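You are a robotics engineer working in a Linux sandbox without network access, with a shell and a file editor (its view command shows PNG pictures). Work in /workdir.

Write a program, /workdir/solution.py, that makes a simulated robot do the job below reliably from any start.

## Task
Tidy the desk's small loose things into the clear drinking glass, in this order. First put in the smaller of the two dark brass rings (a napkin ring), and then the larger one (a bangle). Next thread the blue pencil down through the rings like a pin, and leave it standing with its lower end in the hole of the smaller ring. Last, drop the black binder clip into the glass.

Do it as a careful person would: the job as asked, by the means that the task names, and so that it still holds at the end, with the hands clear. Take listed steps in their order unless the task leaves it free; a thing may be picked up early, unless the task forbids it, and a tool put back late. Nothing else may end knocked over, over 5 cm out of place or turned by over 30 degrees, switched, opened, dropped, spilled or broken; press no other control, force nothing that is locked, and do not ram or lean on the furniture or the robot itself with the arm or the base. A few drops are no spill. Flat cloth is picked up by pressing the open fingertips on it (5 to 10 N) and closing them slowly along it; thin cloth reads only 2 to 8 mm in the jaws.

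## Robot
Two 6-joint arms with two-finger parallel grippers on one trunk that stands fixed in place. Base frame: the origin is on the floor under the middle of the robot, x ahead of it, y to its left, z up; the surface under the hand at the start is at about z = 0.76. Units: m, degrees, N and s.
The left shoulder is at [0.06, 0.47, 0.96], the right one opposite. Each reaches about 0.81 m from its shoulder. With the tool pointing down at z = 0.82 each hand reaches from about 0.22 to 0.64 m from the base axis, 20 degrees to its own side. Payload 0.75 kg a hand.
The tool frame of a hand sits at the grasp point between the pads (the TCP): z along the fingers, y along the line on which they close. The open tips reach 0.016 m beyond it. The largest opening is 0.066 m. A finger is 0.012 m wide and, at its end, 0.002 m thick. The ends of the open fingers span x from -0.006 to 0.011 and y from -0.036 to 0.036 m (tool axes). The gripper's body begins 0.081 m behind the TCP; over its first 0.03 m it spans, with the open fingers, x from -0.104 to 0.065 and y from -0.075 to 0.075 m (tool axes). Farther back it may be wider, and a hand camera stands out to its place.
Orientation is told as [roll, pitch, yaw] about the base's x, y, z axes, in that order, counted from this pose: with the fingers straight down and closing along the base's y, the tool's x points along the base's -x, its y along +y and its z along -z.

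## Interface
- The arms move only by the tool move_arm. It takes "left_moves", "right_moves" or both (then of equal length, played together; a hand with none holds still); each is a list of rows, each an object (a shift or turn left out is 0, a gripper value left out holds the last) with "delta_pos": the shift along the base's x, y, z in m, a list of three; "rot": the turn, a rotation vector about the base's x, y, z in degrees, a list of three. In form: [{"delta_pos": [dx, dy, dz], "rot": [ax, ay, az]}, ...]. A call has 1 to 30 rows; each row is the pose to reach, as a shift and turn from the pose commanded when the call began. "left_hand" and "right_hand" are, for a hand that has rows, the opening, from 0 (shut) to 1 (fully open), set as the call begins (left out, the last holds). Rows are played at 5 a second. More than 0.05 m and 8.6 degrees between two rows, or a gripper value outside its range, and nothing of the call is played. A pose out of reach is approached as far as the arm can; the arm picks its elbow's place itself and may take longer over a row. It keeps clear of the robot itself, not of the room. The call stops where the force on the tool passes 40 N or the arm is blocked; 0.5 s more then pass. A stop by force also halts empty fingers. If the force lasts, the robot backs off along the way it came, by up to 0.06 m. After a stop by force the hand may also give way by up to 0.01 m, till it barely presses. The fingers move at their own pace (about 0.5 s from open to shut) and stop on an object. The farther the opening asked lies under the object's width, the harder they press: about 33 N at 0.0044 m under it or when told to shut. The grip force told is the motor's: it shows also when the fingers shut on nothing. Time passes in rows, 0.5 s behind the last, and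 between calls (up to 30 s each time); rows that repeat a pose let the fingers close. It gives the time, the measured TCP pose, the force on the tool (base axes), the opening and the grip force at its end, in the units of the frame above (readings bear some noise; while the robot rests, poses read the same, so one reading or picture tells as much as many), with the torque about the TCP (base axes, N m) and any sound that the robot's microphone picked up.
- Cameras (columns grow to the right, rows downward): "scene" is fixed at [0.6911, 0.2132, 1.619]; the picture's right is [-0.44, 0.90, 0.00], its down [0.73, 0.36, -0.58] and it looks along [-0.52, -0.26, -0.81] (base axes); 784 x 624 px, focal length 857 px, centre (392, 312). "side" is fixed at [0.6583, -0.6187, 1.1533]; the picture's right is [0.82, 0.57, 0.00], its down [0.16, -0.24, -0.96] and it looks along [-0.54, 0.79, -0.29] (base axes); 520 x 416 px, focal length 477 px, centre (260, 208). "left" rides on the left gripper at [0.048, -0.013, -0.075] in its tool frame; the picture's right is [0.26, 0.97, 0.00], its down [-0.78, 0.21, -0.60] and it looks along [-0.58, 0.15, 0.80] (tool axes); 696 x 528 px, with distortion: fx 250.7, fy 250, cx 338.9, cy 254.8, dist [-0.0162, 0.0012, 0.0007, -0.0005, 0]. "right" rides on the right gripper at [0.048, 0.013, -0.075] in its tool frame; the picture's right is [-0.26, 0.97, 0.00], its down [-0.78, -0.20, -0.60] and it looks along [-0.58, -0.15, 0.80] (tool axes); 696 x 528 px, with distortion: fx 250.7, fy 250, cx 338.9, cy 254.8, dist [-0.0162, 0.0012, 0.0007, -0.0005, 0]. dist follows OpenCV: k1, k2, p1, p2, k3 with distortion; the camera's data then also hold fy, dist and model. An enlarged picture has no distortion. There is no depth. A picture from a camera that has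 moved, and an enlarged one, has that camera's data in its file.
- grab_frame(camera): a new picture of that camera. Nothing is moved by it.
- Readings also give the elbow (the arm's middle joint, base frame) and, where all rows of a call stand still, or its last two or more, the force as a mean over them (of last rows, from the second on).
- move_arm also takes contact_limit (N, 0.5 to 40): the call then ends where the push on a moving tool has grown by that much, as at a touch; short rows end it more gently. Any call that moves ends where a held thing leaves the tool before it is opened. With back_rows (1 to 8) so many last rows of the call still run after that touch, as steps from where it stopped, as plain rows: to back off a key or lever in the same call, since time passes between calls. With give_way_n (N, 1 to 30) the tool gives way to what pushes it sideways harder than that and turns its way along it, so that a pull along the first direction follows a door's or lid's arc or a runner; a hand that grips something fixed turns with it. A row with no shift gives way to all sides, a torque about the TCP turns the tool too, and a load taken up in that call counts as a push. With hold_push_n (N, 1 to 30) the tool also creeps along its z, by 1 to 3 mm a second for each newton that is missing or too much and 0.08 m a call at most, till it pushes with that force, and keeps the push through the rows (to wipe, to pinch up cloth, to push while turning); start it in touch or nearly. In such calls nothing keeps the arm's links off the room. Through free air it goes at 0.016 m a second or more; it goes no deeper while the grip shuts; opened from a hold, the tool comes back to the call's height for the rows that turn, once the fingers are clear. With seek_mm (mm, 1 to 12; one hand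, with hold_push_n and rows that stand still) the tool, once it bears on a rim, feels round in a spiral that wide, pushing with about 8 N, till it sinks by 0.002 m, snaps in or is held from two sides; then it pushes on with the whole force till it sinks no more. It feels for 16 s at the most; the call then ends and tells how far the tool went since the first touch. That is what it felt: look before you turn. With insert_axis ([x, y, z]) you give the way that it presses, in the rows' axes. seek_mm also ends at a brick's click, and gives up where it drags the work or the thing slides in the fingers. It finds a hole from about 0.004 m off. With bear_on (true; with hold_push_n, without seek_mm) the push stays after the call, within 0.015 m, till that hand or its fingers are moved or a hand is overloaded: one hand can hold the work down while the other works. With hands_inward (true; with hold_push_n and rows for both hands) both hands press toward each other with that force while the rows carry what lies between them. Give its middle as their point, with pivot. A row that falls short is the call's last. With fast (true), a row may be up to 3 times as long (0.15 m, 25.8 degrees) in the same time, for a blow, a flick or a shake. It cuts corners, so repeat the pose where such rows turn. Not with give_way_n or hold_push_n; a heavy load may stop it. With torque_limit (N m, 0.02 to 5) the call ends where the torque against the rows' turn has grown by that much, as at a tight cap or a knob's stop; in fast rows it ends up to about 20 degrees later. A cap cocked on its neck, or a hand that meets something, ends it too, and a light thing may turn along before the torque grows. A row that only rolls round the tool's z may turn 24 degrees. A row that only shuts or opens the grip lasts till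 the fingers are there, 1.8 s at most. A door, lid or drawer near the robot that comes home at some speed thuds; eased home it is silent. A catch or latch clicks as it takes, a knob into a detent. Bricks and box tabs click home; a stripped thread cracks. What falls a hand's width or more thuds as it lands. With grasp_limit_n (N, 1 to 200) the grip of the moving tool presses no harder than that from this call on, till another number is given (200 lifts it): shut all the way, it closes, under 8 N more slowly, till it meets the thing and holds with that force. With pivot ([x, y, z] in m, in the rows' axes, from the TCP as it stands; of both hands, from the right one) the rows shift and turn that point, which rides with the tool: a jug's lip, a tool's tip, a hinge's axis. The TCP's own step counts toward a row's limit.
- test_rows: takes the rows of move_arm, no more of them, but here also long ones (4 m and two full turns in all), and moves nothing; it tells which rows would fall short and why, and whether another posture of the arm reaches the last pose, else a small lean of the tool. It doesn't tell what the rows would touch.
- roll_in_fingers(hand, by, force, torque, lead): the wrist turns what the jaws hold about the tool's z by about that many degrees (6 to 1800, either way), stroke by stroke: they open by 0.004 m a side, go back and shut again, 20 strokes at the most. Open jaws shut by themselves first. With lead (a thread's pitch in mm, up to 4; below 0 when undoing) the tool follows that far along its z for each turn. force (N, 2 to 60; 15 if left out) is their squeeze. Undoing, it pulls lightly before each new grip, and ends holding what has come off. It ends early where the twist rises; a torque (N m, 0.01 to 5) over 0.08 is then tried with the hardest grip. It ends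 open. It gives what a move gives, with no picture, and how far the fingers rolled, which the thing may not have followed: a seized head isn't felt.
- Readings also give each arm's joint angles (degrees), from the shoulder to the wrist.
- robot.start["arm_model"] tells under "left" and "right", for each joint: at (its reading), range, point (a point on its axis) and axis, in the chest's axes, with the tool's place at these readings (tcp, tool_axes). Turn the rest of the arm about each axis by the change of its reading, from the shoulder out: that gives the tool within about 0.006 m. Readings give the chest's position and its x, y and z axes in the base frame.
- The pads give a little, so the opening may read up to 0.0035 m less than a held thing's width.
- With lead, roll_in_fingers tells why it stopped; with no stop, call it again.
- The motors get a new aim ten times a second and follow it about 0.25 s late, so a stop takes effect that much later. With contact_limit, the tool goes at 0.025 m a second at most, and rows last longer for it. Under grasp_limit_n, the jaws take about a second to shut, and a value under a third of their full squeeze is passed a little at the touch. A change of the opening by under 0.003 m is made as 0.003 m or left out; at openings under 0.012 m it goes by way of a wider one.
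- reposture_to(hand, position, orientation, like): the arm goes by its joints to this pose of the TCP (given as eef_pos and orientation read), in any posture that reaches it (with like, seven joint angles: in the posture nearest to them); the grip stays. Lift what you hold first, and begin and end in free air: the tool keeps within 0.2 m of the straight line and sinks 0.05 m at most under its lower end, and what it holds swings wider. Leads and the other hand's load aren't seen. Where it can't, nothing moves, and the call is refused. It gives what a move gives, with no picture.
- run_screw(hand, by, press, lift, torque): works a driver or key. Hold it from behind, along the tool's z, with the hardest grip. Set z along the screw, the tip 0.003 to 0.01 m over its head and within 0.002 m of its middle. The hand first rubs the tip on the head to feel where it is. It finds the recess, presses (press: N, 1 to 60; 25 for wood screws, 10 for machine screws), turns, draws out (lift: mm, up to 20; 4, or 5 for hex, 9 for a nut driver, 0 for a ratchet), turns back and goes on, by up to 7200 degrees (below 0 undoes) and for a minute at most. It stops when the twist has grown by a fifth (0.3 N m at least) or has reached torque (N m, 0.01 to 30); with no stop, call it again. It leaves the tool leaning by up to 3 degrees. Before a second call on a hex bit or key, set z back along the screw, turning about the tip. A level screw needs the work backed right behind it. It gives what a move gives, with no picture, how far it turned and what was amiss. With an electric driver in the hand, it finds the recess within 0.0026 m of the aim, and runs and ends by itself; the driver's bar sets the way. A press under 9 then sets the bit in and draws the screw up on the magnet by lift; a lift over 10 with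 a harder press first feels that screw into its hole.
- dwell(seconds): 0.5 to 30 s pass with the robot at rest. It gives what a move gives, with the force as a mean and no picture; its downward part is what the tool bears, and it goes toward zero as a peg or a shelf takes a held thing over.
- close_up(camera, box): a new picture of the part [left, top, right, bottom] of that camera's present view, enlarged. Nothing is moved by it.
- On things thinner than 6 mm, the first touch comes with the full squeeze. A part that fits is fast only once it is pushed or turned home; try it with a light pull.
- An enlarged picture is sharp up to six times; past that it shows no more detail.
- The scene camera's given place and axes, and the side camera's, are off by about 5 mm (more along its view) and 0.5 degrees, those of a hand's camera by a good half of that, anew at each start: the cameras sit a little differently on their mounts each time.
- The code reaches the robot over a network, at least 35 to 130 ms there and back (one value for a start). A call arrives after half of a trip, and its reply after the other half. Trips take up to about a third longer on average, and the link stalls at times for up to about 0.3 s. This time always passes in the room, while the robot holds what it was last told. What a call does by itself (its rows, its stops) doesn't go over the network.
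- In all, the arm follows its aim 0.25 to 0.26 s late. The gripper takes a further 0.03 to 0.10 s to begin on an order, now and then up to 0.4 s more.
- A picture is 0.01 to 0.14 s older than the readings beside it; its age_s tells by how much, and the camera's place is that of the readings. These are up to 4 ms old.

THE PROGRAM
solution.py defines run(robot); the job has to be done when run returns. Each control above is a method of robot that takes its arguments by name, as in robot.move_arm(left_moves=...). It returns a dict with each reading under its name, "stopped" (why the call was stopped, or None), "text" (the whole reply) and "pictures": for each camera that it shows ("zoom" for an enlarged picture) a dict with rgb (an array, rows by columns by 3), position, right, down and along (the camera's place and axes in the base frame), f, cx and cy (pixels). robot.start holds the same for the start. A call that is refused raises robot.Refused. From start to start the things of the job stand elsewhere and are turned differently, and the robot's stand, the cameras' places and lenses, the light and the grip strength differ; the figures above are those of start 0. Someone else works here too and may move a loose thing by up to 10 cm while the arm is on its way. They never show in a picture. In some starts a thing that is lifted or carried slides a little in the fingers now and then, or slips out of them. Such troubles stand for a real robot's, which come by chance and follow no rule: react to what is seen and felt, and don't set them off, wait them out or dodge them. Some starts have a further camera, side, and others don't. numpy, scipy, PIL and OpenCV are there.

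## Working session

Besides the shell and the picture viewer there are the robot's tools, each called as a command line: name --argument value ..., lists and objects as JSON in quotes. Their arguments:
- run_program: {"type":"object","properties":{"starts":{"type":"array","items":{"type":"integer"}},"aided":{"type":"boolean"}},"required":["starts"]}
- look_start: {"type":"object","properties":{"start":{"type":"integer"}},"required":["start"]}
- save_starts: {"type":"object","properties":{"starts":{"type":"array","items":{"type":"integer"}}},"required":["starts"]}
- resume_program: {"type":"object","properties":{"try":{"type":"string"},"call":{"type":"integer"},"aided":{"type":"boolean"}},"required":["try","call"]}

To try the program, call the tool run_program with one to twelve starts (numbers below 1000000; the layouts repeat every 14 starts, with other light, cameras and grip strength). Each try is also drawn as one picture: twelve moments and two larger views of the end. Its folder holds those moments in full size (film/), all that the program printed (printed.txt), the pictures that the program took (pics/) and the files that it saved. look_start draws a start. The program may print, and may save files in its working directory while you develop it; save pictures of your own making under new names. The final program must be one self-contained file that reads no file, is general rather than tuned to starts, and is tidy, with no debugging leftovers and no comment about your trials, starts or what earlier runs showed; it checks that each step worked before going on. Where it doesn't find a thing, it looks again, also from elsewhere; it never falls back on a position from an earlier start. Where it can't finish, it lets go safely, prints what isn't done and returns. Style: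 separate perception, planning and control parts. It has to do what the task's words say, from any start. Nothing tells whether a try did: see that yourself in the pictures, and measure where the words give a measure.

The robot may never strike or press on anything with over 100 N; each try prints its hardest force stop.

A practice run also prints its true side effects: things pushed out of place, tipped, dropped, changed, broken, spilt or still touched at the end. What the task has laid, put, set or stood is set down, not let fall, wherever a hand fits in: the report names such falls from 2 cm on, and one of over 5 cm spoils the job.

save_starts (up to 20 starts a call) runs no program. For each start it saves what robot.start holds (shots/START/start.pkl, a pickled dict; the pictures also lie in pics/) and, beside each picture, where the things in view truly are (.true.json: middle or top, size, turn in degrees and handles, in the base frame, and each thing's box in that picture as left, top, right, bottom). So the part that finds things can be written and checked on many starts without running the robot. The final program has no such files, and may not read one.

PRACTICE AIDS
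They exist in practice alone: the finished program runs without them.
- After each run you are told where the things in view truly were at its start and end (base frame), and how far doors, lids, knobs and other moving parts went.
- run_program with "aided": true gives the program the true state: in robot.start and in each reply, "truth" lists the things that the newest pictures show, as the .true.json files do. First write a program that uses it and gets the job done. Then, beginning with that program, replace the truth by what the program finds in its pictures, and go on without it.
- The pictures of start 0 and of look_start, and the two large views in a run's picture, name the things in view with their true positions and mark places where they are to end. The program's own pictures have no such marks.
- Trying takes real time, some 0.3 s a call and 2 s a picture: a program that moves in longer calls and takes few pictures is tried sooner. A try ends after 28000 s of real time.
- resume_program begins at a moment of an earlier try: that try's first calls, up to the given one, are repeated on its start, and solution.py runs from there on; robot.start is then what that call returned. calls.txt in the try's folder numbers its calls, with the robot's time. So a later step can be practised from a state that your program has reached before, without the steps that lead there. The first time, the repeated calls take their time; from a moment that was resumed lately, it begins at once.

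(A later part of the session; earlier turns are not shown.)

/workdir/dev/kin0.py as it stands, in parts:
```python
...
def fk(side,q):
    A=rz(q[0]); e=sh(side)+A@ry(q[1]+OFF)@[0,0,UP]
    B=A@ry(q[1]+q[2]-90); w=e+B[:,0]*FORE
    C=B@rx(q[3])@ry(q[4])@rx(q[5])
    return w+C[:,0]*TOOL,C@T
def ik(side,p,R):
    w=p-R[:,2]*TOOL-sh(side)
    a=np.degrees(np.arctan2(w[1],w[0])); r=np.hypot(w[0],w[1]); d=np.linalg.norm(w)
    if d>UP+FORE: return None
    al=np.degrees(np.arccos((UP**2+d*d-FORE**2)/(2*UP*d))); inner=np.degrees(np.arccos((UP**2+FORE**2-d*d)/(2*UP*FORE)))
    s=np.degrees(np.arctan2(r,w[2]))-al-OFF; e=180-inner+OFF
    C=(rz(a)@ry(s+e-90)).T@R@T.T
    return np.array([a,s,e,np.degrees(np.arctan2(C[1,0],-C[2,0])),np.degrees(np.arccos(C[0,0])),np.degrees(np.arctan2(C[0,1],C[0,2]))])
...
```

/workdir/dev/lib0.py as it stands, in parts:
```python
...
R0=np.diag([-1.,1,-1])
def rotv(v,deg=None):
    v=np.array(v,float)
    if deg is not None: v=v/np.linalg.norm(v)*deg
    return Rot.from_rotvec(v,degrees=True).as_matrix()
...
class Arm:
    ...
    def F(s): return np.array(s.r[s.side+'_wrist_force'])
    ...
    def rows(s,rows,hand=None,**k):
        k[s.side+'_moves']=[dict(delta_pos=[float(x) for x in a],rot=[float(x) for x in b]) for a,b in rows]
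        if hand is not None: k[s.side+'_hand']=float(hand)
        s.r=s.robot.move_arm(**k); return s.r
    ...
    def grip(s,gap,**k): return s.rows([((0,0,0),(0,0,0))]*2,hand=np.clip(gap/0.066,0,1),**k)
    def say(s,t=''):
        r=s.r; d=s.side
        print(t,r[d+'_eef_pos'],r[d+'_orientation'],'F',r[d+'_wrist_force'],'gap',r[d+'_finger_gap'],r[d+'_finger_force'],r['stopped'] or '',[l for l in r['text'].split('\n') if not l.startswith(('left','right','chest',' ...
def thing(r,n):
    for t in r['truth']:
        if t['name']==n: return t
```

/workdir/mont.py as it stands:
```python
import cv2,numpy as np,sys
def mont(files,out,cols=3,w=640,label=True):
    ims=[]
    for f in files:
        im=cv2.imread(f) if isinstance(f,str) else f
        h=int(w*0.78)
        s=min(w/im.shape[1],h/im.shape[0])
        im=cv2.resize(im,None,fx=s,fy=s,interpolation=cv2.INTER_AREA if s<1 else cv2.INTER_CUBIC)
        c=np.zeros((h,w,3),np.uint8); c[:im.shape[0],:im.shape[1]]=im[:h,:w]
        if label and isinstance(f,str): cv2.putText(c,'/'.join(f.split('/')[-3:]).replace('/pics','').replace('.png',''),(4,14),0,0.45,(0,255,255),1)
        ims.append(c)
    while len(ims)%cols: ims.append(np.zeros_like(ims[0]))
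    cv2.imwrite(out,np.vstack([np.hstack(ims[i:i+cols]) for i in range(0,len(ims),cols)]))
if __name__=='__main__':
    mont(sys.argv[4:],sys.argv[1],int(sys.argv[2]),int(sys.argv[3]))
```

run_program --starts '[4,5]' --aided true

```text
start 4: the program ran to its end; ended at 73 s after 40 calls; force stops 0; side effects: none; picture: runs/006_start4/film.png
truly, at the start (base frame, m): napkin ring middle [0.333, -0.12, 0.766], turned -119.0 degrees; tumbler middle [0.33, 0.1, 0.806], turned -90.0 degrees; brass bangle middle [0.37, -0.009, 0.766], turned -115.0 degrees; pencil middle [0.314, 0.17, 0.764], turned 174.0 degrees; binder clip middle [0.472, -0.007, 0.768], turned 180.0 degrees; letter middle [0.41, -0.345, 0.787], its own corners [[0.273, -0.268, 0.79], [0.301, -0.455, 0.77], [0.547, -0.422, 0.789], [0.518, -0.235, 0.766]], 100% lying open; stapled manual middle [0.425, -0.31, 0.763], turned -82.0 degrees; lid middle [0.575, 0.13, 0.844], turned -90.0 degrees; lid middle [0.54, 0.07, 0.799], turned -90.0 degrees; usb stick middle [0.54, -0.1, 0.764], turned -20.0 degrees; monitor middle [0.7, -0.115, 0.975], turned -88.0 degrees; vitamin bottle middle [0.575, 0.13, 0.804], turned -90.0 degrees; balm jar middle [0.54, 0.07, 0.781], turned -90.0 degrees; keyboard middle [0.445, -0.425, 0.778], turned -52.0 degrees; lid middle [0.67, 0.19, 0.879], turned -90.0 degrees; file folder middle [0.55, 0.402, 0.798], turned 58.0 degrees
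truly, at the end (base frame, m): napkin ring middle [0.333, -0.12, 0.766], turned -119.0 degrees; tumbler middle [0.33, 0.1, 0.806], turned -90.0 degrees; brass bangle middle [0.37, -0.009, 0.766], turned -115.0 degrees; pencil middle [0.314, 0.17, 0.764], turned 174.0 degrees; binder clip middle [0.472, -0.007, 0.768], turned 180.0 degrees; lid middle [0.54, 0.07, 0.799], turned -90.0 degrees; balm jar middle [0.54, 0.07, 0.781], turned -90.0 degrees; letter middle [0.41, -0.345, 0.787], its own corners [[0.273, -0.268, 0.79], [0.301, -0.455, 0.77], [0.547, -0.422, 0.789], [0.518, -0.235, 0.766]], 100% lying open; lid middle [0.575, 0.13, 0.844], turned -90.0 degrees; vitamin bottle middle [0.575, 0.13, 0.804], turned -90.0 degrees; stapled manual middle [0.425, -0.31, 0.763], turned -82.0 degrees; keyboard middle [0.445, -0.425, 0.778], turned -52.0 degrees; usb stick middle [0.54, -0.1, 0.764], turned -20.0 degrees; keyboard enter key middle [0.485, -0.472, 0.786], slid to -0.0 (shut 0.0, open 0.003); legal pad middle [0.37, -0.58, 0.763], turned 10.0 degrees; glasses case middle [0.65, 0.07, 0.78], turned -80.0 degrees
truly, parts that move: keyboard enter key slides from 0 (shut) to 3 (open) mm: -0 at the start, -0 to -0 on the way, -0 at the end; keyboard print key slides from 0 (shut) to 3 (open) mm: -0 at the start, -0 to -0 on the way, -0 at the end
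0.1  -2.17  1.66  2.31  2.35] lag [ 0.1   1.25 -0.98  0.29  0.03  0.07] [-9.9 10.6 -3. ] [-0.4, -0.21, 0.09]
1 moved [ 0.92  0.24 -0.69  1.09  0.5   0.95] lag [ 0.18  1.51 -1.29  0.2   0.53  0.12] [-11.4  10.5  -3. ] [-0.4, -0.2, 0.02]
1 moved [ 0.99  0.52 -0.97  0.91  1.02  1.01] lag [ 0.19  1.49 -1.32  0.29  0.51  0.12] [-10.2  11.4  -2.3] [-0.41, -0.24, 0.07]
1 moved [ 1.12  0.55 -1.13  0.93  0.97  1.15] lag [ 0.07  1.44 -1.19  0.37  0.55 -0.04] [-10.9   9.9  -2.8] [-0.35, -0.17, 0.07]
0.3 moved [ 0.3   0.26 -0.4   0.38  0.62  0.06] lag [ 0.07  1.33 -1.09  0.28  0.23  0.2 ] [-11.2  10.1  -3.3] [-0.4, -0.23, 0.07]
0.3 moved [ 0.26  0.09 -0.28  0.24  0.23  0.47] lag [ 0.11  1.38 -1.1   0.34  0.29  0.04] [-11.2  10.6  -2.7] [-0.41, -0.21, 0.07]
-8 moved [-7.89 -2.02  7.   -7.24 -7.39 -8.05] lag [ 0.   -0.6  -0.11 -0.41 -0.32  0.09] [  9.6 -11.4  -0.8] [0.32, 0.16, -0.13]
dwell [-0.05 -0.09  0.14 -0.   -0.05 -0.05]
at [-69.05  13.46 103.24  45.93  56.66 -93.03] [-69.06  12.5  104.53  46.2   56.65 -93.15] [69.0, 12.6, 0.0, 104.4, -46.1, 56.7, 93.0]
4 moved [ 3.73  1.78 -3.69  4.    3.32  3.78] lag [ 0.27  1.18 -1.6  -0.26  0.7   0.34] [-6.6 15.2 -1.9] [-0.37, 0.15, -0.21]
-4 moved [-3.77 -0.11  2.55 -3.66 -2.96 -3.48] lag [ 0.04 -0.72 -0.14 -0.61 -0.34 -0.18] [  4.2 -13.6   0.7] [0.37, -0.13, 0.2]
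-4 moved [-3.98 -1.44  3.91 -3.97 -3.88 -4.02] lag [ 0.03 -1.28 -0.06 -0.63 -0.46 -0.16] [  6.  -16.8  -2.6] [0.41, -0.17, 0.19]
2 moved [ 1.65  0.01 -0.72  1.82  1.13  1.13] lag [ 0.38 -0.29 -1.34 -0.45  0.41  0.71] [-1.5  6.7 -7. ] [-0.43, 0.14, -0.18]
2 moved [ 2.1   0.05 -2.05  1.36  1.93  2.84] lag [ 0.27  0.67 -1.28  0.18  0.49 -0.14] [-4.9 12.4 -3.7] [-0.39, 0.11, -0.22]
1 moved [ 0.99  0.07 -0.77  1.35  0.64  0.49] lag [ 0.28  1.1  -1.51 -0.17  0.85  0.37] [-6.8 15.8 -2.5] [-0.4, 0.13, -0.21]
1 moved [ 1.03  0.54 -0.94  1.26  1.04  0.97] lag [ 0.25  1.06 -1.57 -0.43  0.81  0.4 ] [-6.  15.3 -2. ] [-0.37, 0.07, -0.26]
1 moved [ 1.03  0.45 -1.15  0.58  1.04  1.22] lag [ 0.22  1.11 -1.43 -0.01  0.78  0.18] [-6.3 16.  -1.4] [-0.4, 0.11, -0.21]
0.3 moved [ 0.18  0.27 -0.34  0.37  0.52  0.4 ] lag [ 0.34  1.   -1.38 -0.08  0.56  0.07] [-6.7 14.8 -1.5] [-0.4, 0.15, -0.19]
0.3 moved [ 0.53  0.05 -0.27  0.19  0.11  0.48] lag [ 0.1   1.1  -1.42  0.03  0.75 -0.11] [-6.5 13.1 -0.9] [-0.2, 0.13, -0.03]
-8 moved [-8.03 -1.85  6.99 -7.01 -7.03 -8.43] lag [ 0.13 -1.05 -0.41 -0.96 -0.21  0.32] [  4.8 -17.3  -2.5] [0.4, -0.14, 0.15]
dwell [ 0.   -0.14  0.16 -0.11 -0.09  0.13]

start 5: the program ran to its end; ended at 72 s after 40 calls; force stops 0; side effects: none; picture: runs/006_start5/film.png
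truly, at the start (base frame, m): napkin ring middle [0.394, -0.091, 0.766], turned -115.0 degrees; tumbler middle [0.43, 0.0, 0.806], turned -90.0 degrees; brass bangle middle [0.506, -0.208, 0.766], turned 36.0 degrees; pencil middle [0.392, 0.098, 0.764], turned -30.0 degrees; binder clip middle [0.512, -0.068, 0.768], turned 87.0 degrees; letter middle [0.51, -0.445, 0.787], its own corners [[0.373, -0.368, 0.79], [0.401, -0.555, 0.77], [0.647, -0.522, 0.789], [0.618, -0.335, 0.766]], 100% lying open; stapled manual middle [0.525, -0.41, 0.763], turned -82.0 degrees; usb stick middle [0.64, -0.2, 0.764], turned -20.0 degrees; lid middle [0.64, -0.03, 0.799], turned -90.0 degrees; monitor middle [0.8, -0.215, 0.975], turned -88.0 degrees; balm jar middle [0.64, -0.03, 0.781], turned -90.0 degrees; keyboard middle [0.545, -0.525, 0.778], turned -52.0 degrees; lid middle [0.675, 0.03, 0.844], turned -90.0 degrees
truly, at the end (base frame, m): napkin ring middle [0.394, -0.091, 0.766], turned -115.0 degrees; tumbler middle [0.43, 0.0, 0.806], turned -90.0 degrees; brass bangle middle [0.506, -0.208, 0.766], turned 36.0 degrees; pencil middle [0.392, 0.098, 0.764], turned -30.0 degrees; binder clip middle [0.512, -0.068, 0.768], turned 87.0 degrees; letter middle [0.51, -0.445, 0.787], its own corners [[0.373, -0.368, 0.79], [0.401, -0.555, 0.77], [0.647, -0.522, 0.789], [0.618, -0.335, 0.766]], 100% lying open; keyboard tray middle [0.512, -0.093, 0.663], slid to 0.0 (shut 0.0, open 0.28); lid middle [0.64, -0.03, 0.799], turned -90.0 degrees; stapled manual middle [0.525, -0.41, 0.763], turned -82.0 degrees; balm jar middle [0.64, -0.03, 0.781], turned -90.0 degrees; lid middle [0.675, 0.03, 0.844], turned -90.0 degrees; vitamin bottle middle [0.675, 0.03, 0.804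], turned -90.0 degrees; file folder middle [0.57, 0.35, 0.764], turned -30.0 degrees; stapled report middle [0.6, 0.32, 0.773], turned -70.0 degrees; keyboard middle [0.545, -0.525, 0.778], turned -52.0 degrees; file folder middle [0.61, 0.326, 0.781], turned 14.0 degrees
truly, parts that move: keyboard tray slides from 0 (shut) to 280 (open) mm: 0 at the start, 0 to 0 on the way, 0 at the end
.2  -2.32  1.81  2.39  2.36] lag [ 0.11  1.61 -1.2   0.53 -0.03 -0.12] [-10.2   9.2  -2.6] [-0.29, -0.14, 0.1]
1 moved [ 1.03  0.42 -0.93  1.    0.77  1.1 ] lag [ 0.08  1.69 -1.27  0.53  0.2  -0.21] [-9.4  9.5 -3.3] [-0.33, -0.12, 0.09]
1 moved [ 1.25  0.66 -0.99  0.69  0.96  1.37] lag [-0.17  1.53 -1.27  0.84  0.24 -0.58] [-10.4   9.3  -2.3] [-0.3, -0.12, 0.04]
1 moved [ 1.03  0.45 -0.98  1.17  0.99  0.86] lag [-0.21  1.57 -1.3   0.67  0.25 -0.45] [-8.   7.3 -3.2] [-0.26, -0.08, 0.06]
0.3 moved [ 0.22  0.24 -0.47  0.46  0.5   0.14] lag [-0.12  1.48 -1.13  0.51  0.05 -0.29] [-11.1   9.3  -3.1] [-0.28, -0.2, 0.07]
0.3 moved [ 0.48  0.11 -0.24 -0.07  0.17  0.51] lag [-0.3   1.52 -1.19  0.87  0.18 -0.5 ] [-10.2   9.6  -2.6] [-0.31, -0.13, 0.07]
-8 moved [-7.95 -2.43  7.3  -7.   -7.64 -8.21] lag [-0.35 -0.05 -0.49 -0.13 -0.17 -0.3 ] [ 10.7 -12.   -0.6] [0.28, 0.15, -0.15]
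dwell [-0.18 -0.08  0.15  0.   -0.08 -0.18]
at [-69.05  13.46 103.24  45.93  56.66 -93.03] [-68.88  12.47 104.54  45.73  56.27 -92.66] [68.9, 12.5, 0.0, 104.5, -45.7, 56.3, 92.6]
4 moved [ 3.81  1.68 -3.63  4.11  3.47  3.74] lag [ 0.02  1.31 -1.66  0.09  0.92 -0.11] [-6.6 13.  -2.3] [-0.31, 0.13, -0.13]
-4 moved [-3.84 -0.07  2.98 -3.43 -3.5  -3.64] lag [-0.14 -0.61 -0.64 -0.48  0.42 -0.47] [  5.6 -15.3  -1.3] [0.28, -0.12, 0.15]
-4 moved [-4.26 -1.72  3.73 -3.81 -3.46 -4.45] lag [ 0.12 -0.9  -0.37 -0.67 -0.12 -0.02] [  5.1 -16.7  -1.8] [0.31, -0.13, 0.07]
2 moved [ 1.89 -0.11 -0.69  1.63  1.05  1.73] lag [ 0.22  0.21 -1.68 -0.3   0.83  0.25] [-2.6  6.2 -5.3] [-0.3, 0.11, -0.11]
2 moved [ 2.07  0.06 -1.82  1.72  1.74  2.39] lag [ 0.15  1.15 -1.87 -0.02  1.09 -0.13] [-4.2 12.  -2.3] [-0.28, 0.13, -0.12]
1 moved [ 1.01  0.28 -1.15  1.    1.3   0.95] lag [ 0.14  1.37 -1.72 -0.02  0.79 -0.09] [-5.  13.2 -0.5] [-0.25, 0.17, -0.13]
1 moved [ 0.93  0.54 -0.94  1.15  1.02  0.8 ] lag [ 0.21  1.33 -1.78 -0.17  0.77  0.11] [-6.6 13.8 -0.5] [-0.29, 0.14, -0.14]
1 moved [ 1.01  0.46 -1.1   0.74  1.08  1.22] lag [ 0.2   1.37 -1.68  0.09  0.69 -0.11] [-5.9 14.2 -1.6] [-0.3, 0.13, -0.13]
0.3 moved [ 0.42  0.23 -0.41  0.32  0.13  0.45] lag [ 0.08  1.29 -1.56  0.07  0.86 -0.27] [-5.7 14.5 -2. ] [-0.29, 0.14, -0.12]
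0.3 moved [ 0.3   0.09 -0.25  0.22  0.13  0.49] lag [ 0.08  1.35 -1.61  0.15  1.03 -0.45] [-7.4 14.7 -1.8] [-0.31, 0.13, -0.11]
-8 moved [-7.84 -1.96  7.02 -7.32 -7.09 -8.05] lag [-0.08 -0.69 -0.63 -0.53  0.12 -0.4 ] [  5.7 -15.4  -1.9] [0.3, -0.11, 0.13]
dwell [-0.06 -0.09  0.13  0.02  0.   -0.08]
```

```bash
cd /workdir; cat runs/006*/printed.txt runs/007*/printed.txt
```

```text
[-50.23   7.43  80.74   0.01  92.47 -50.13] [50.2, 7.5, 0.0, 80.6, 0.0, 92.6, 50.1]
[50.93 11.14 79.79 -0.07 89.79 50.83] [50.9, 11.2, 0.0, 79.7, 0.0, 89.8, 50.8]
at [-56.59  47.98  41.35   0.    90.66 -56.59] [-56.44  46.78  43.62   0.06  90.05 -56.24] [56.4, 46.9, 0.0, 43.5, 0.0, 90.1, 56.2]
4 moved [ 3.7   1.62 -3.15  3.79  2.69  3.37] lag [ 0.15  1.59 -3.11  0.15  1.92  0.28] [-10.5  14.5  -1.8] [-0.21, 0.03, 0.03]
-4 moved [-3.75 -0.15  1.96 -3.6  -2.5  -3.61] lag [-0.1  -0.26 -1.07 -0.25  0.42 -0.11] [ 12.6 -17.5   4.2] [0.44, 0.16, -0.02]
-4 moved [-4.12 -0.68  4.26 -3.74 -4.36 -3.8 ] lag [ 0.01 -1.59 -1.34 -0.51  0.78 -0.3 ] [ 18.1 -31.6   1.2] [0.4, 0.09, -0.09]
2 moved [ 1.81 -0.16 -1.34  1.5   1.74  1.47] lag [ 0.2  -0.43 -2.   -0.01  1.04  0.23] [-9.  13.7 -7.7] [-0.44, -0.1, 0.06]
2 moved [ 2.02  0.13 -2.06  1.87  2.1   2.04] lag [ 0.19  0.44 -1.93  0.12  0.94  0.18] [-14.7  21.5  -5.8] [-0.42, -0.13, 0.08]
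1 moved [ 0.96  0.03 -0.56  1.06  0.67  0.86] lag [ 0.22  0.91 -2.37  0.05  1.27  0.33] [-16.7  23.4  -5. ] [-0.41, -0.12, 0.0]
1 moved [ 1.13  0.05 -0.45  0.85  0.52  1.14] lag [ 0.09  1.36 -2.92  0.2   1.75  0.19] [-19.4  25.8  -6.3] [-0.43, -0.15, 0.02]
1 moved [ 0.98  0.32 -0.87  0.89  0.87  0.9 ] lag [ 0.12  1.53 -3.06  0.31  1.89  0.29] [-15.6  21.2  -4.5] [-0.36, -0.13, 0.07]
0.3 moved [ 0.33  0.43 -0.83  0.37  0.86  0.46] lag [ 0.08  1.25 -2.53  0.25  1.33  0.13] [-20.4  26.9  -5.8] [-0.43, -0.19, 0.0]
0.3 moved [ 0.28 -0.07  0.13  0.36 -0.09  0.17] lag [ 0.11  1.48 -2.96  0.18  1.71  0.25] [-5.4  6.8  0.1] [-0.05, 0.11, 0.05]
-8 moved [-7.87 -0.9   6.2  -7.41 -6.82 -7.58] lag [-0.03 -1.62 -1.16 -0.41  0.54 -0.17] [ 4.2 -8.5 -5.4] [-0.21, -0.24, -0.01]
dwell [-0.06 -0.17  0.08 -0.01 -0.13 -0.06]
at [-48.37   6.17 109.96   0.    63.87 -48.37] [-48.39   6.99 109.89  -0.4   64.24 -48.6 ] [48.4, 7.1, 0.0, 109.7, 0.4, 64.3, 48.6]
4 moved [ 3.84  0.05 -2.71  4.13  3.32  4.04] lag [ 0.18  1.13 -1.22  0.26  0.32  0.19] [-10.8   9.6  -3.4] [-0.37, -0.24, 0.05]
-4 moved [-3.65 -0.14  2.96 -3.56 -3.52 -3.6 ] lag [-0.18 -0.73 -0.18 -0.17 -0.16 -0.2 ] [ 11.7 -12.3  -0.8] [0.41, 0.22, -0.09]
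-4 moved [-4.11 -2.    3.57 -3.71 -3.44 -4.27] lag [-0.06 -0.72  0.25 -0.46 -0.72  0.06] [ 10.6 -13.6  -0.6] [0.43, 0.19, -0.1]
2 moved [ 1.7  -0.08 -0.59  1.59  0.94  1.63] lag [ 0.24  0.35 -1.15 -0.05  0.34  0.43] [-5.5  4.9 -6.4] [-0.38, -0.2, 0.08]
2 moved [ 2.13  0.1  -2.17  1.66  2.31  2.35] lag [ 0.1   1.25 -0.98  0.29  0.03  0.07] [-9.9 10.6 -3. ] [-0.4, -0.21, 0.09]
1 moved [ 0.92  0.24 -0.69  1.09  0.5   0.95] lag [ 0.18  1.51 -1.29  0.2   0.53  0.12] [-11.4  10.5  -3. ] [-0.4, -0.2, 0.02]
1 moved [ 0.99  0.52 -0.97  0.91  1.02  1.01] lag [ 0.19  1.49 -1.32  0.29  0.51  0.12] [-10.2  11.4  -2.3] [-0.41, -0.24, 0.07]
1 moved [ 1.12  0.55 -1.13  0.93  0.97  1.15] lag [ 0.07  1.44 -1.19  0.37  0.55 -0.04] [-10.9   9.9  -2.8] [-0.35, -0.17, 0.07]
0.3 moved [ 0.3   0.26 -0.4   0.38  0.62  0.06] lag [ 0.07  1.33 -1.09  0.28  0.23  0.2 ] [-11.2  10.1  -3.3] [-0.4, -0.23, 0.07]
0.3 moved [ 0.26  0.09 -0.28  0.24  0.23  0.47] lag [ 0.11  1.38 -1.1   0.34  0.29  0.04] [-11.2  10.6  -2.7] [-0.41, -0.21, 0.07]
-8 moved [-7.89 -2.02  7.   -7.24 -7.39 -8.05] lag [ 0.   -0.6  -0.11 -0.41 -0.32  0.09] [  9.6 -11.4  -0.8] [0.32, 0.16, -0.13]
dwell [-0.05 -0.09  0.14 -0.   -0.05 -0.05]
at [-69.05  13.46 103.24  45.93  56.66 -93.03] [-69.06  12.5  104.53  46.2   56.65 -93.15] [69.0, 12.6, 0.0, 104.4, -46.1, 56.7, 93.0]
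4 moved [ 3.73  1.78 -3.69  4.    3.32  3.78] lag [ 0.27  1.18 -1.6  -0.26  0.7   0.34] [-6.6 15.2 -1.9] [-0.37, 0.15, -0.21]
-4 moved [-3.77 -0.11  2.55 -3.66 -2.96 -3.48] lag [ 0.04 -0.72 -0.14 -0.61 -0.34 -0.18] [  4.2 -13.6   0.7] [0.37, -0.13, 0.2]
-4 moved [-3.98 -1.44  3.91 -3.97 -3.88 -4.02] lag [ 0.03 -1.28 -0.06 -0.63 -0.46 -0.16] [  6.  -16.8  -2.6] [0.41, -0.17, 0.19]
2 moved [ 1.65  0.01 -0.72  1.82  1.13  1.13] lag [ 0.38 -0.29 -1.34 -0.45  0.41  0.71] [-1.5  6.7 -7. ] [-0.43, 0.14, -0.18]
2 moved [ 2.1   0.05 -2.05  1.36  1.93  2.84] lag [ 0.27  0.67 -1.28  0.18  0.49 -0.14] [-4.9 12.4 -3.7] [-0.39, 0.11, -0.22]
1 moved [ 0.99  0.07 -0.77  1.35  0.64  0.49] lag [ 0.28  1.1  -1.51 -0.17  0.85  0.37] [-6.8 15.8 -2.5] [-0.4, 0.13, -0.21]
1 moved [ 1.03  0.54 -0.94  1.26  1.04  0.97] lag [ 0.25  1.06 -1.57 -0.43  0.81  0.4 ] [-6.  15.3 -2. ] [-0.37, 0.07, -0.26]
1 moved [ 1.03  0.45 -1.15  0.58  1.04  1.22] lag [ 0.22  1.11 -1.43 -0.01  0.78  0.18] [-6.3 16.  -1.4] [-0.4, 0.11, -0.21]
0.3 moved [ 0.18  0.27 -0.34  0.37  0.52  0.4 ] lag [ 0.34  1.   -1.38 -0.08  0.56  0.07] [-6.7 14.8 -1.5] [-0.4, 0.15, -0.19]
0.3 moved [ 0.53  0.05 -0.27  0.19  0.11  0.48] lag [ 0.1   1.1  -1.42  0.03  0.75 -0.11] [-6.5 13.1 -0.9] [-0.2, 0.13, -0.03]
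-8 moved [-8.03 -1.85  6.99 -7.01 -7.03 -8.43] lag [ 0.13 -1.05 -0.41 -0.96 -0.21  0.32] [  4.8 -17.3  -2.5] [0.4, -0.14, 0.15]
dwell [ 0.   -0.14  0.16 -0.11 -0.09  0.13]
[-60.22  15.07  64.58   0.   101.16 -60.22] [60.2, 15.1, 0.0, 64.5, 0.1, 101.1, 60.1]
[40.37  6.1  86.5  -0.05 87.96 40.27] [40.3, 6.2, 0.0, 86.4, 0.0, 88.0, 40.2]
at [-56.59  47.98  41.35   0.    90.66 -56.59] [-56.58  45.93  44.97  -0.17  89.22 -56.48] [56.6, 46.1, 0.0, 44.7, 0.2, 89.4, 56.5]
4 moved [ 3.97  2.08 -4.06  3.84  3.72  3.83] lag [ 0.02  1.98 -3.56  0.32  1.73  0.05] [-19.2  24.7  -5. ] [-0.3, -0.09, 0.0]
-4 moved [-3.86 -0.11  2.6  -3.54 -3.59 -3.84] lag [-0.11  0.09 -2.15 -0.14  1.32 -0.11] [  8.6 -12.1   2.2] [0.16, -0.04, -0.05]
-4 moved [-4.02 -0.95  3.95 -3.87 -3.82 -3.88] lag [-0.1  -0.96 -2.1  -0.27  1.14 -0.23] [ 15.7 -28.7   0.9] [0.31, 0.03, -0.08]
2 moved [ 1.86  0.11 -1.98  1.45  2.04  1.6 ] lag [ 0.05 -0.07 -2.12  0.28  1.09  0.17] [-9.1 13.5 -6.8] [-0.3, -0.07, 0.08]
2 moved [ 2.1   0.06 -0.9   1.89  1.25  2.13] lag [-0.06  0.87 -3.21  0.39  1.85  0.03] [-13.1  18.9  -5.9] [-0.34, -0.05, 0.07]
1 moved [ 1.01 -0.06 -1.19  1.03  1.16  0.99] lag [-0.07  1.43 -3.03  0.36  1.69  0.04] [-17.4  24.5  -4.8] [-0.29, -0.1, 0.03]
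1 moved [ 1.05  0.44 -1.23  0.88  1.14  1.17] lag [-0.12  1.49 -2.8   0.48  1.55 -0.13] [-16.5  23.3  -5. ] [-0.24, -0.06, 0.0]
1 moved [ 0.83  0.79 -1.63  1.13  1.49  0.88] lag [ 0.04  1.2  -2.17  0.35  1.06 -0.01] [-19.2  25.3  -5. ] [-0.28, -0.07, 0.03]
0.3 moved [ 0.33  0.1  -0.08  0.21  0.07  0.33] lag [ 0.02  1.25 -2.38  0.44  1.29 -0.04] [-15.4  20.6  -3.6] [-0.23, 0.0, -0.02]
0.3 moved [ 0.4   0.03  0.24  0.21 -0.19  0.39] lag [-0.09  1.37 -2.92  0.53  1.78 -0.14] [ 4.  -6.   3.2] [0.02, 0.15, 0.04]
-8 moved [-7.95 -1.4   6.53 -7.21 -6.91 -7.76] lag [-0.13 -1.23 -1.45 -0.26  0.69 -0.38] [ 17.1 -28.8   1.2] [0.32, 0.07, -0.07]
dwell [-0.04 -0.07  0.04  0.    0.03 -0.04]
at [-48.37   6.17 109.96   0.    63.87 -48.37] [-48.31   6.68 110.09  -0.52  63.92 -48.18] [48.3, 6.8, 0.0, 109.9, 0.6, 64.1, 48.1]
4 moved [ 4.06  0.07 -2.82  3.81  3.67  4.31] lag [-0.12  1.42 -1.31  0.71  0.29 -0.49] [-11.    9.5  -2.8] [-0.28, -0.16, 0.05]
-4 moved [-3.8  -0.29  2.96 -3.33 -3.43 -3.86] lag [-0.31 -0.29 -0.28  0.05 -0.28 -0.64] [ 12.1 -10.9  -0.6] [0.28, 0.13, -0.08]
-4 moved [-4.12 -2.06  3.97 -3.87 -3.8  -4.29] lag [-0.19 -0.23 -0.25 -0.08 -0.48 -0.34] [ 10.3 -11.8  -1.4] [0.31, 0.11, -0.09]
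2 moved [ 1.69 -0.03 -0.73  1.58  1.16  1.42] lag [ 0.13  0.81 -1.52  0.34  0.36  0.24] [-4.1  4.5 -6.1] [-0.28, -0.08, 0.06]
2 moved [ 2.01  0.2  -2.32  1.81  2.39  2.36] lag [ 0.11  1.61 -1.2   0.53 -0.03 -0.12] [-10.2   9.2  -2.6] [-0.29, -0.14, 0.1]
1 moved [ 1.03  0.42 -0.93  1.    0.77  1.1 ] lag [ 0.08  1.69 -1.27  0.53  0.2  -0.21] [-9.4  9.5 -3.3] [-0.33, -0.12, 0.09]
1 moved [ 1.25  0.66 -0.99  0.69  0.96  1.37] lag [-0.17  1.53 -1.27  0.84  0.24 -0.58] [-10.4   9.3  -2.3] [-0.3, -0.12, 0.04]
1 moved [ 1.03  0.45 -0.98  1.17  0.99  0.86] lag [-0.21  1.57 -1.3   0.67  0.25 -0.45] [-8.   7.3 -3.2] [-0.26, -0.08, 0.06]
0.3 moved [ 0.22  0.24 -0.47  0.46  0.5   0.14] lag [-0.12  1.48 -1.13  0.51  0.05 -0.29] [-11.1   9.3  -3.1] [-0.28, -0.2, 0.07]
0.3 moved [ 0.48  0.11 -0.24 -0.07  0.17  0.51] lag [-0.3   1.52 -1.19  0.87  0.18 -0.5 ] [-10.2   9.6  -2.6] [-0.31, -0.13, 0.07]
-8 moved [-7.95 -2.43  7.3  -7.   -7.64 -8.21] lag [-0.35 -0.05 -0.49 -0.13 -0.17 -0.3 ] [ 10.7 -12.   -0.6] [0.28, 0.15, -0.15]
dwell [-0.18 -0.08  0.15  0.   -0.08 -0.18]
at [-69.05  13.46 103.24  45.93  56.66 -93.03] [-68.88  12.47 104.54  45.73  56.27 -92.66] [68.9, 12.5, 0.0, 104.5, -45.7, 56.3, 92.6]
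4 moved [ 3.81  1.68 -3.63  4.11  3.47  3.74] lag [ 0.02  1.31 -1.66  0.09  0.92 -0.11] [-6.6 13.  -2.3] [-0.31, 0.13, -0.13]
-4 moved [-3.84 -0.07  2.98 -3.43 -3.5  -3.64] lag [-0.14 -0.61 -0.64 -0.48  0.42 -0.47] [  5.6 -15.3  -1.3] [0.28, -0.12, 0.15]
-4 moved [-4.26 -1.72  3.73 -3.81 -3.46 -4.45] lag [ 0.12 -0.9  -0.37 -0.67 -0.12 -0.02] [  5.1 -16.7  -1.8] [0.31, -0.13, 0.07]
2 moved [ 1.89 -0.11 -0.69  1.63  1.05  1.73] lag [ 0.22  0.21 -1.68 -0.3   0.83  0.25] [-2.6  6.2 -5.3] [-0.3, 0.11, -0.11]
2 moved [ 2.07  0.06 -1.82  1.72  1.74  2.39] lag [ 0.15  1.15 -1.87 -0.02  1.09 -0.13] [-4.2 12.  -2.3] [-0.28, 0.13, -0.12]
1 moved [ 1.01  0.28 -1.15  1.    1.3   0.95] lag [ 0.14  1.37 -1.72 -0.02  0.79 -0.09] [-5.  13.2 -0.5] [-0.25, 0.17, -0.13]
1 moved [ 0.93  0.54 -0.94  1.15  1.02  0.8 ] lag [ 0.21  1.33 -1.78 -0.17  0.77  0.11] [-6.6 13.8 -0.5] [-0.29, 0.14, -0.14]
1 moved [ 1.01  0.46 -1.1   0.74  1.08  1.22] lag [ 0.2   1.37 -1.68  0.09  0.69 -0.11] [-5.9 14.2 -1.6] [-0.3, 0.13, -0.13]
0.3 moved [ 0.42  0.23 -0.41  0.32  0.13  0.45] lag [ 0.08  1.29 -1.56  0.07  0.86 -0.27] [-5.7 14.5 -2. ] [-0.29, 0.14, -0.12]
0.3 moved [ 0.3   0.09 -0.25  0.22  0.13  0.49] lag [ 0.08  1.35 -1.61  0.15  1.03 -0.45] [-7.4 14.7 -1.8] [-0.31, 0.13, -0.11]
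-8 moved [-7.84 -1.96  7.02 -7.32 -7.09 -8.05] lag [-0.08 -0.69 -0.63 -0.53  0.12 -0.4 ] [  5.7 -15.4  -1.9] [0.3, -0.11, 0.13]
dwell [-0.06 -0.09  0.13  0.02  0.   -0.08]cat: 'runs/007*/printed.txt': No such file or directory
```

```bash
cd /workdir; cat > dev/ctl0.py <<'E'
from kin0 import *
PLAY=np.array([0.10,1.05,0.52,0.25,0.40,0.15])
class CArm(Arm):
    def __init__(s,robot,side):
        super().__init__(robot,side); s.c=s.q.copy(); s.s=np.zeros(6)
    @property
    def q(s): return ik(s.side,s.p,s.R)
    def follow(s,path,hold=0,**k):
        q0=s.q; base=s.c-q0-s.s*PLAY
        p0,Ra=fk(s.side,s.c); st=s.s.copy(); prev=q0; rows=[]
        for q in path:
            st=np.clip(st+(q-prev)/0.08,-1,1); prev=q
            c=q+base+st*PLAY
            p,R=fk(s.side,c); rows.append((p-p0,Rot.from_matrix(R@Ra.T).as_rotvec(degrees=True)))
        s.rows(rows+[rows[-1]]*hold,**k); s.c=c; s.s=st
        if s.r['stopped']: s.c=s.q.copy(); s.s[:]=0
    def line(s,p,R=None,step=0.025,**k):
        R=s.R if R is None else R
        p0,Ra=s.p,s.R; rv=Rot.from_matrix(R@Ra.T).as_rotvec(degrees=True)
        n=min(28,int(max(np.linalg.norm(p-p0)/step,np.linalg.norm(rv)/5.5))+1)
        s.follow([ik(s.side,p0+(p-p0)*i/n,rotv(rv*i/n)@Ra) for i in range(1,n+1)],**k)
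    def joints(s,q,step=0.025,**k):
        q0=s.q
        n=int(max(np.linalg.norm(fk(s.side,q)[0]-s.p)/step,np.abs(q-q0).sum()/7))+1
        path=[q0+(q-q0)*i/n for i in range(1,n+1)]
        for i in range(0,n,28): s.follow(path[i:i+28],**k)
    def settle(s,p,R,n=4,tol=0.0007):
        e=[]
        for i in range(n):
            s.line(p,R); e.append(np.linalg.norm(s.p-p))
            if e[-1]<tol: break
        return np.round(np.array(e)*1000,1)
E
cat > solution.py <<'E'
import sys; sys.path.insert(0,'/workdir/dev')
from ctl0 import *
np.set_printoptions(precision=4,suppress=True,linewidth=200)
def run(robot):
    L=CArm(robot,'left'); Rr=CArm(robot,'right')
    L.joints(ik('left',np.array([0.25,0.35,1.05]),R0))
    A=Rr
    g=np.array(thing(robot.start,'tumbler')['centre'])
    def tru(n):
        r=robot.grab_frame(camera=A.side); return thing(r,n)
    for name,g0,g1,depth in (('napkin ring',0.0,0.03,0.044),('brass bangle',0.02,0.05,0.026)):
        b=np.array(thing(robot.start,name)['centre'])
        A.line(np.array([*b[:2],0.92]),R0,hand=g0/0.066)
        print(A.settle(b+[0,0,0.04],R0)); robot.grab_frame(camera=A.side)
        zs=[]
        z=0.79; A.settle(np.array([*b[:2],z]),R0)
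        for i in range(12):
            z0=A.p[2]; A.line(np.array([*b[:2],z0-0.002]),R0); zs.append((round(A.p[2]*1000,1),A.F[2]))
            if z0-A.p[2]<0.0006 and i>1: break
        print(zs,A.p-b)
        A.grip(g1); A.say('spread')
        A.line(A.p+[0,0,0.02],R0,step=0.005); A.say('lift')
        A.line(np.array([*b[:2],0.90]),R0); A.settle(np.array([*g[:2],0.89]),R0)
        t=tru(name); off=np.array(t['centre'])-A.p; print(t,off)
        tgt=g-off
        for h in (0.012,0.004,-0.004,-0.012,-0.02,-0.028,-0.034,-0.04):
            if h<-depth+0.006: break
            tgt[2]=0.852+h-off[2]
            e=A.settle(tgt,R0,n=3,tol=0.001)
            r=robot.grab_frame(camera=A.side); t=thing(r,name); gl=thing(r,'tumbler')
            print(h,e,t['centre'],t['tilt'],gl['centre'],gl['tilt'],A.F,A.gap)
        A.grip(0.0 if g0==0 else 0.028); A.say('rel')
        A.line(A.p+[0,0,0.06],R0,step=0.01)
        r=robot.grab_frame(camera=A.side); print(thing(r,name),thing(r,'tumbler'))
    A.line(A.p+[-0.05,-0.2,0.08],R0)
    for cam in('scene','side'):
        c=robot.start['pictures'][cam]; d=g-c['position']; z=d@c['along']; u=np.array([c['cx']+c['f']*(d@c['right'])/z,c['cy']+c['f']*(d@c['down'])/z]); h=0.08*c['f']/z
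        robot.close_up(camera=cam,box=[int(u[0]-h*1.25),int(u[1]-h),int(u[0]+h*1.25),int(u[1]+h)])
E
```

```text
(no output)
```

run_program --starts '[0]' --aided true

```text
start 0: the program crashed; ended at 97 s after 100 calls; force stops 1, the hardest at 40 N; side effects: none; picture: runs/007_start0/film.png
truly, at the start (base frame, m): napkin ring middle [0.239, -0.02, 0.766], turned 6.0 degrees; tumbler middle [0.391, 0.005, 0.806], turned 66.0 degrees; brass bangle middle [0.275, -0.122, 0.766], turned 121.0 degrees; pencil middle [0.239, 0.182, 0.764], turned 73.0 degrees; binder clip middle [0.484, -0.068, 0.768], turned 14.0 degrees; lid middle [0.575, 0.03, 0.844], turned -90.0 degrees; lid middle [0.54, -0.03, 0.799], turned -90.0 degrees; vitamin bottle middle [0.575, 0.03, 0.804], turned -90.0 degrees; balm jar middle [0.54, -0.03, 0.781], turned -90.0 degrees; stapled report middle [0.5, 0.32, 0.773], turned -70.0 degrees; file folder middle [0.55, 0.302, 0.798], turned 58.0 degrees; file folder middle [0.51, 0.326, 0.781], turned 14.0 degrees; lid middle [0.67, 0.09, 0.879], turned -90.0 degrees; letter middle [0.55, 0.32, 0.803], its own corners [[0.374, 0.313, 0.803], [0.512, 0.148, 0.803], [0.726, 0.327, 0.803], [0.587, 0.492, 0.803]], 100% lying open; stapled report middle [0.54, 0.32, 0.79], turned -30.0 degrees; file folder middle [0.47, 0.35, 0.764], turned -30.0 degrees
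truly, at the end (base frame, m): napkin ring middle [0.39, 0.007, 0.778], turned 0.0 degrees; tumbler middle [0.392, 0.006, 0.806], turned 66.0 degrees; brass bangle middle [0.392, 0.006, 0.85], turned 118.0 degrees; pencil middle [0.239, 0.182, 0.764], turned 73.0 degrees; binder clip middle [0.484, -0.068, 0.768], turned 14.0 degrees; lid middle [0.54, -0.03, 0.799], turned -90.0 degrees; balm jar middle [0.54, -0.03, 0.781], turned -90.0 degrees; lid middle [0.575, 0.03, 0.844], turned -90.0 degrees; vitamin bottle middle [0.575, 0.03, 0.804], turned -90.0 degrees; usb stick middle [0.54, -0.2, 0.764], turned -20.0 degrees; glasses case middle [0.65, -0.03, 0.78], turned -80.0 degrees; lid middle [0.67, 0.09, 0.879], turned -90.0 degrees; ink bottle middle [0.67, 0.09, 0.821], turned -90.0 degrees; file folder middle [0.55, 0.302, 0.798], turned 58.0 degrees; stapled report middle [0.5, 0.32, 0.773], turned -70.0 degrees; file folder middle [0.51, 0.326, 0.781], turned 14.0 degrees
2  -1.6] 0.0149
-0.028 [3.2 2.7 2.1] [0.389, 0.005, 0.822] 1 [0.391, 0.005, 0.806] 0 [10.  15.5  1.9] 0.0149
-0.034 [2.9 1.9 0.9] [0.389, 0.005, 0.818] 1 [0.391, 0.005, 0.806] 0 [-10.7 -17.4   1.4] 0.0149
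rel [0.3885, 0.0109, 0.8261] [0.4, 0.3, -0.1] F [-15.1, -22.5, -1.0] gap 0.0 24.8  []
{'name': 'napkin ring', 'centre': [0.389, 0.006, 0.778], 'size': [0.057, 0.057, 0.017], 'yaw': -1.0, 'tilt': 0, 'foot_top_z': [0.77, 0.786]} {'name': 'tumbler', 'centre': [0.391, 0.005, 0.806], 'size': [0.08, 0.078, 0.092], 'yaw': 66.0, 'tilt': 0, 'foot_top_z': [0.76, 0.852]}
[3.1 0.9 2.  1.5]
[(np.float64(788.0), np.float64(2.1)), (np.float64(785.0), np.float64(4.8)), (np.float64(782.5), np.float64(6.1)), (np.float64(780.8), np.float64(4.6)), (np.float64(778.0), np.float64(4.4)), (np.float64(777.1), np.float64(5.3)), (np.float64(776.9), np.float64(11.8))] [0.0006 0.0027 0.0109]
spread [0.2764, -0.1242, 0.7777] [0.2, -0.3, 0.1] F [2.8, 1.9, 14.5] gap 0.0352 0.0  []
lift [0.2768, -0.1238, 0.7942] [-0.7, 0.2, -0.3] F [-0.6, -2.2, -9.8] gap 0.0354 0.1  []
{'name': 'brass bangle', 'centre': [0.391, 0.0, 0.88], 'size': [0.077, 0.077, 0.017], 'yaw': 118.0, 'tilt': 0, 'foot_top_z': [0.871, 0.889]} [-0.0003 -0.0046 -0.0118]
0.012 [ 4.2 10.2  1. ] [0.391, 0.005, 0.865] 1 [0.391, 0.005, 0.806] 0 [-1.5  0.3 -7.9] 0.0355
0.004 [2.1 1.8 2.4] [0.391, 0.006, 0.858] 0 [0.391, 0.005, 0.806] 0 [-14.6 -21.6  -4.1] 0.0355
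-0.004 [3.9 3.3 3.2] [0.391, 0.005, 0.851] 0 [0.391, 0.005, 0.806] 0 [-18.7 -25.5   2.3] 0.0357
-0.012 [10.6 10.5 10.9] [0.392, 0.007, 0.85] 0 [0.392, 0.006, 0.806] 0 [17.2 24.5  7.5] 0.0357
rel [0.3919, 0.0111, 0.8616] [0.9, -0.5, 0.3] F [10.9, 16.2, 2.2] gap 0.0278 0.1  ['stops so far: 1, the hardest at 40 N']
Traceback (most recent call last):
  File "solution.py", line 33, in run
    A.line(A.p+[0,0,0.06],R0,step=0.01)
    ~~~~~~^^^^^^^^^^^^^^^^^^^^^^^^^^^^^
  File "/workdir/dev/ctl0.py", line 21, in line
    s.follow([ik(s.side,p0+(p-p0)*i/n,rotv(rv*i/n)@Ra) for i in range(1,n+1)],**k)
    ~~~~~~~~^^^^^^^^^^^^^^^^^^^^^^^^^^^^^^^^^^^^^^^^^^^^^^^^^^^^^^^^^^^^^^^^^^^^^^
  File "/workdir/dev/ctl0.py", line 12, in follow
    st=np.clip(st+(q-prev)/0.08,-1,1); prev=q
                   ~^~~~~
TypeError: unsupported operand type(s) for -: 'NoneType' and 'float'
```

```bash
cd /workdir; head -14 runs/007_start0/printed.txt | sed 's/np.float64//g' | cut -c1-260; python3 mont.py v/a.png 3 690 $(ls runs/007_start0/pics/*.png | sed -n '5,6p;10p;14,15p;20,21p')  runs/007_start0/film/11*
```

```text
[5.1 1.2 3.5 0.7]
[((791.0), (3.6)), ((791.3), (2.3)), ((787.7), (2.7)), ((786.1), (5.1)), ((784.2), (3.9)), ((780.7), (5.7)), ((779.8), (4.1)), ((777.7), (2.3)), ((777.0), (12.5)), ((777.0), (16.0))] [-0.0006  0.0002  0.011 ]
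spread [0.2394, -0.0209, 0.7772] [0.2, -0.3, 0.7] F [0.4, 2.3, 14.9] gap 0.0143 0.1  []
lift [0.2396, -0.0218, 0.7901] [-0.4, 0.5, -0.6] F [-0.9, -2.3, -9.9] gap 0.0143 0.1  []
{'name': 'napkin ring', 'centre': [0.392, 0.0, 0.878], 'size': [0.057, 0.057, 0.017], 'yaw': 0.0, 'tilt': 1, 'foot_top_z': [0.869, 0.887]} [ 0.0007 -0.0044 -0.0118]
0.012 [3.5 7.3 2.1] [0.391, 0.007, 0.866] 1 [0.391, 0.005, 0.806] 0 [11.2 15.7 -3.7] 0.0145
0.004 [1.1 2.  4.4] [0.389, 0.004, 0.861] 1 [0.391, 0.005, 0.806] 0 [ -9.1 -14.2  -0.3] 0.0145
-0.004 [2.5 2.5 1.4] [0.39, 0.005, 0.85] 1 [0.391, 0.005, 0.806] 0 [-17.1 -26.3  -3. ] 0.0147
-0.012 [1.8 1.8 4.8] [0.391, 0.007, 0.844] 1 [0.391, 0.005, 0.806] 0 [-19.9 -27.8  -3.2] 0.0147
-0.02 [4.2 2.3 5.4] [0.393, 0.007, 0.836] 1 [0.391, 0.005, 0.806] 0 [-19.7 -28.2  -1.6] 0.0149
-0.028 [3.2 2.7 2.1] [0.389, 0.005, 0.822] 1 [0.391, 0.005, 0.806] 0 [10.  15.5  1.9] 0.0149
-0.034 [2.9 1.9 0.9] [0.389, 0.005, 0.818] 1 [0.391, 0.005, 0.806] 0 [-10.7 -17.4   1.4] 0.0149
rel [0.3885, 0.0109, 0.8261] [0.4, 0.3, -0.1] F [-15.1, -22.5, -1.0] gap 0.0 24.8  []
{'name': 'napkin ring', 'centre': [0.389, 0.006, 0.778], 'size': [0.057, 0.057, 0.017], 'yaw': -1.0, 'tilt': 0, 'foot_top_z': [0.77, 0.786]} {'name': 'tumbler', 'centre': [0.391, 0.005, 0.806], 'size': [0.08, 0.078, 0.092], 'yaw': 66.0, 'tilt': 0, 'foot_top_z'
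```

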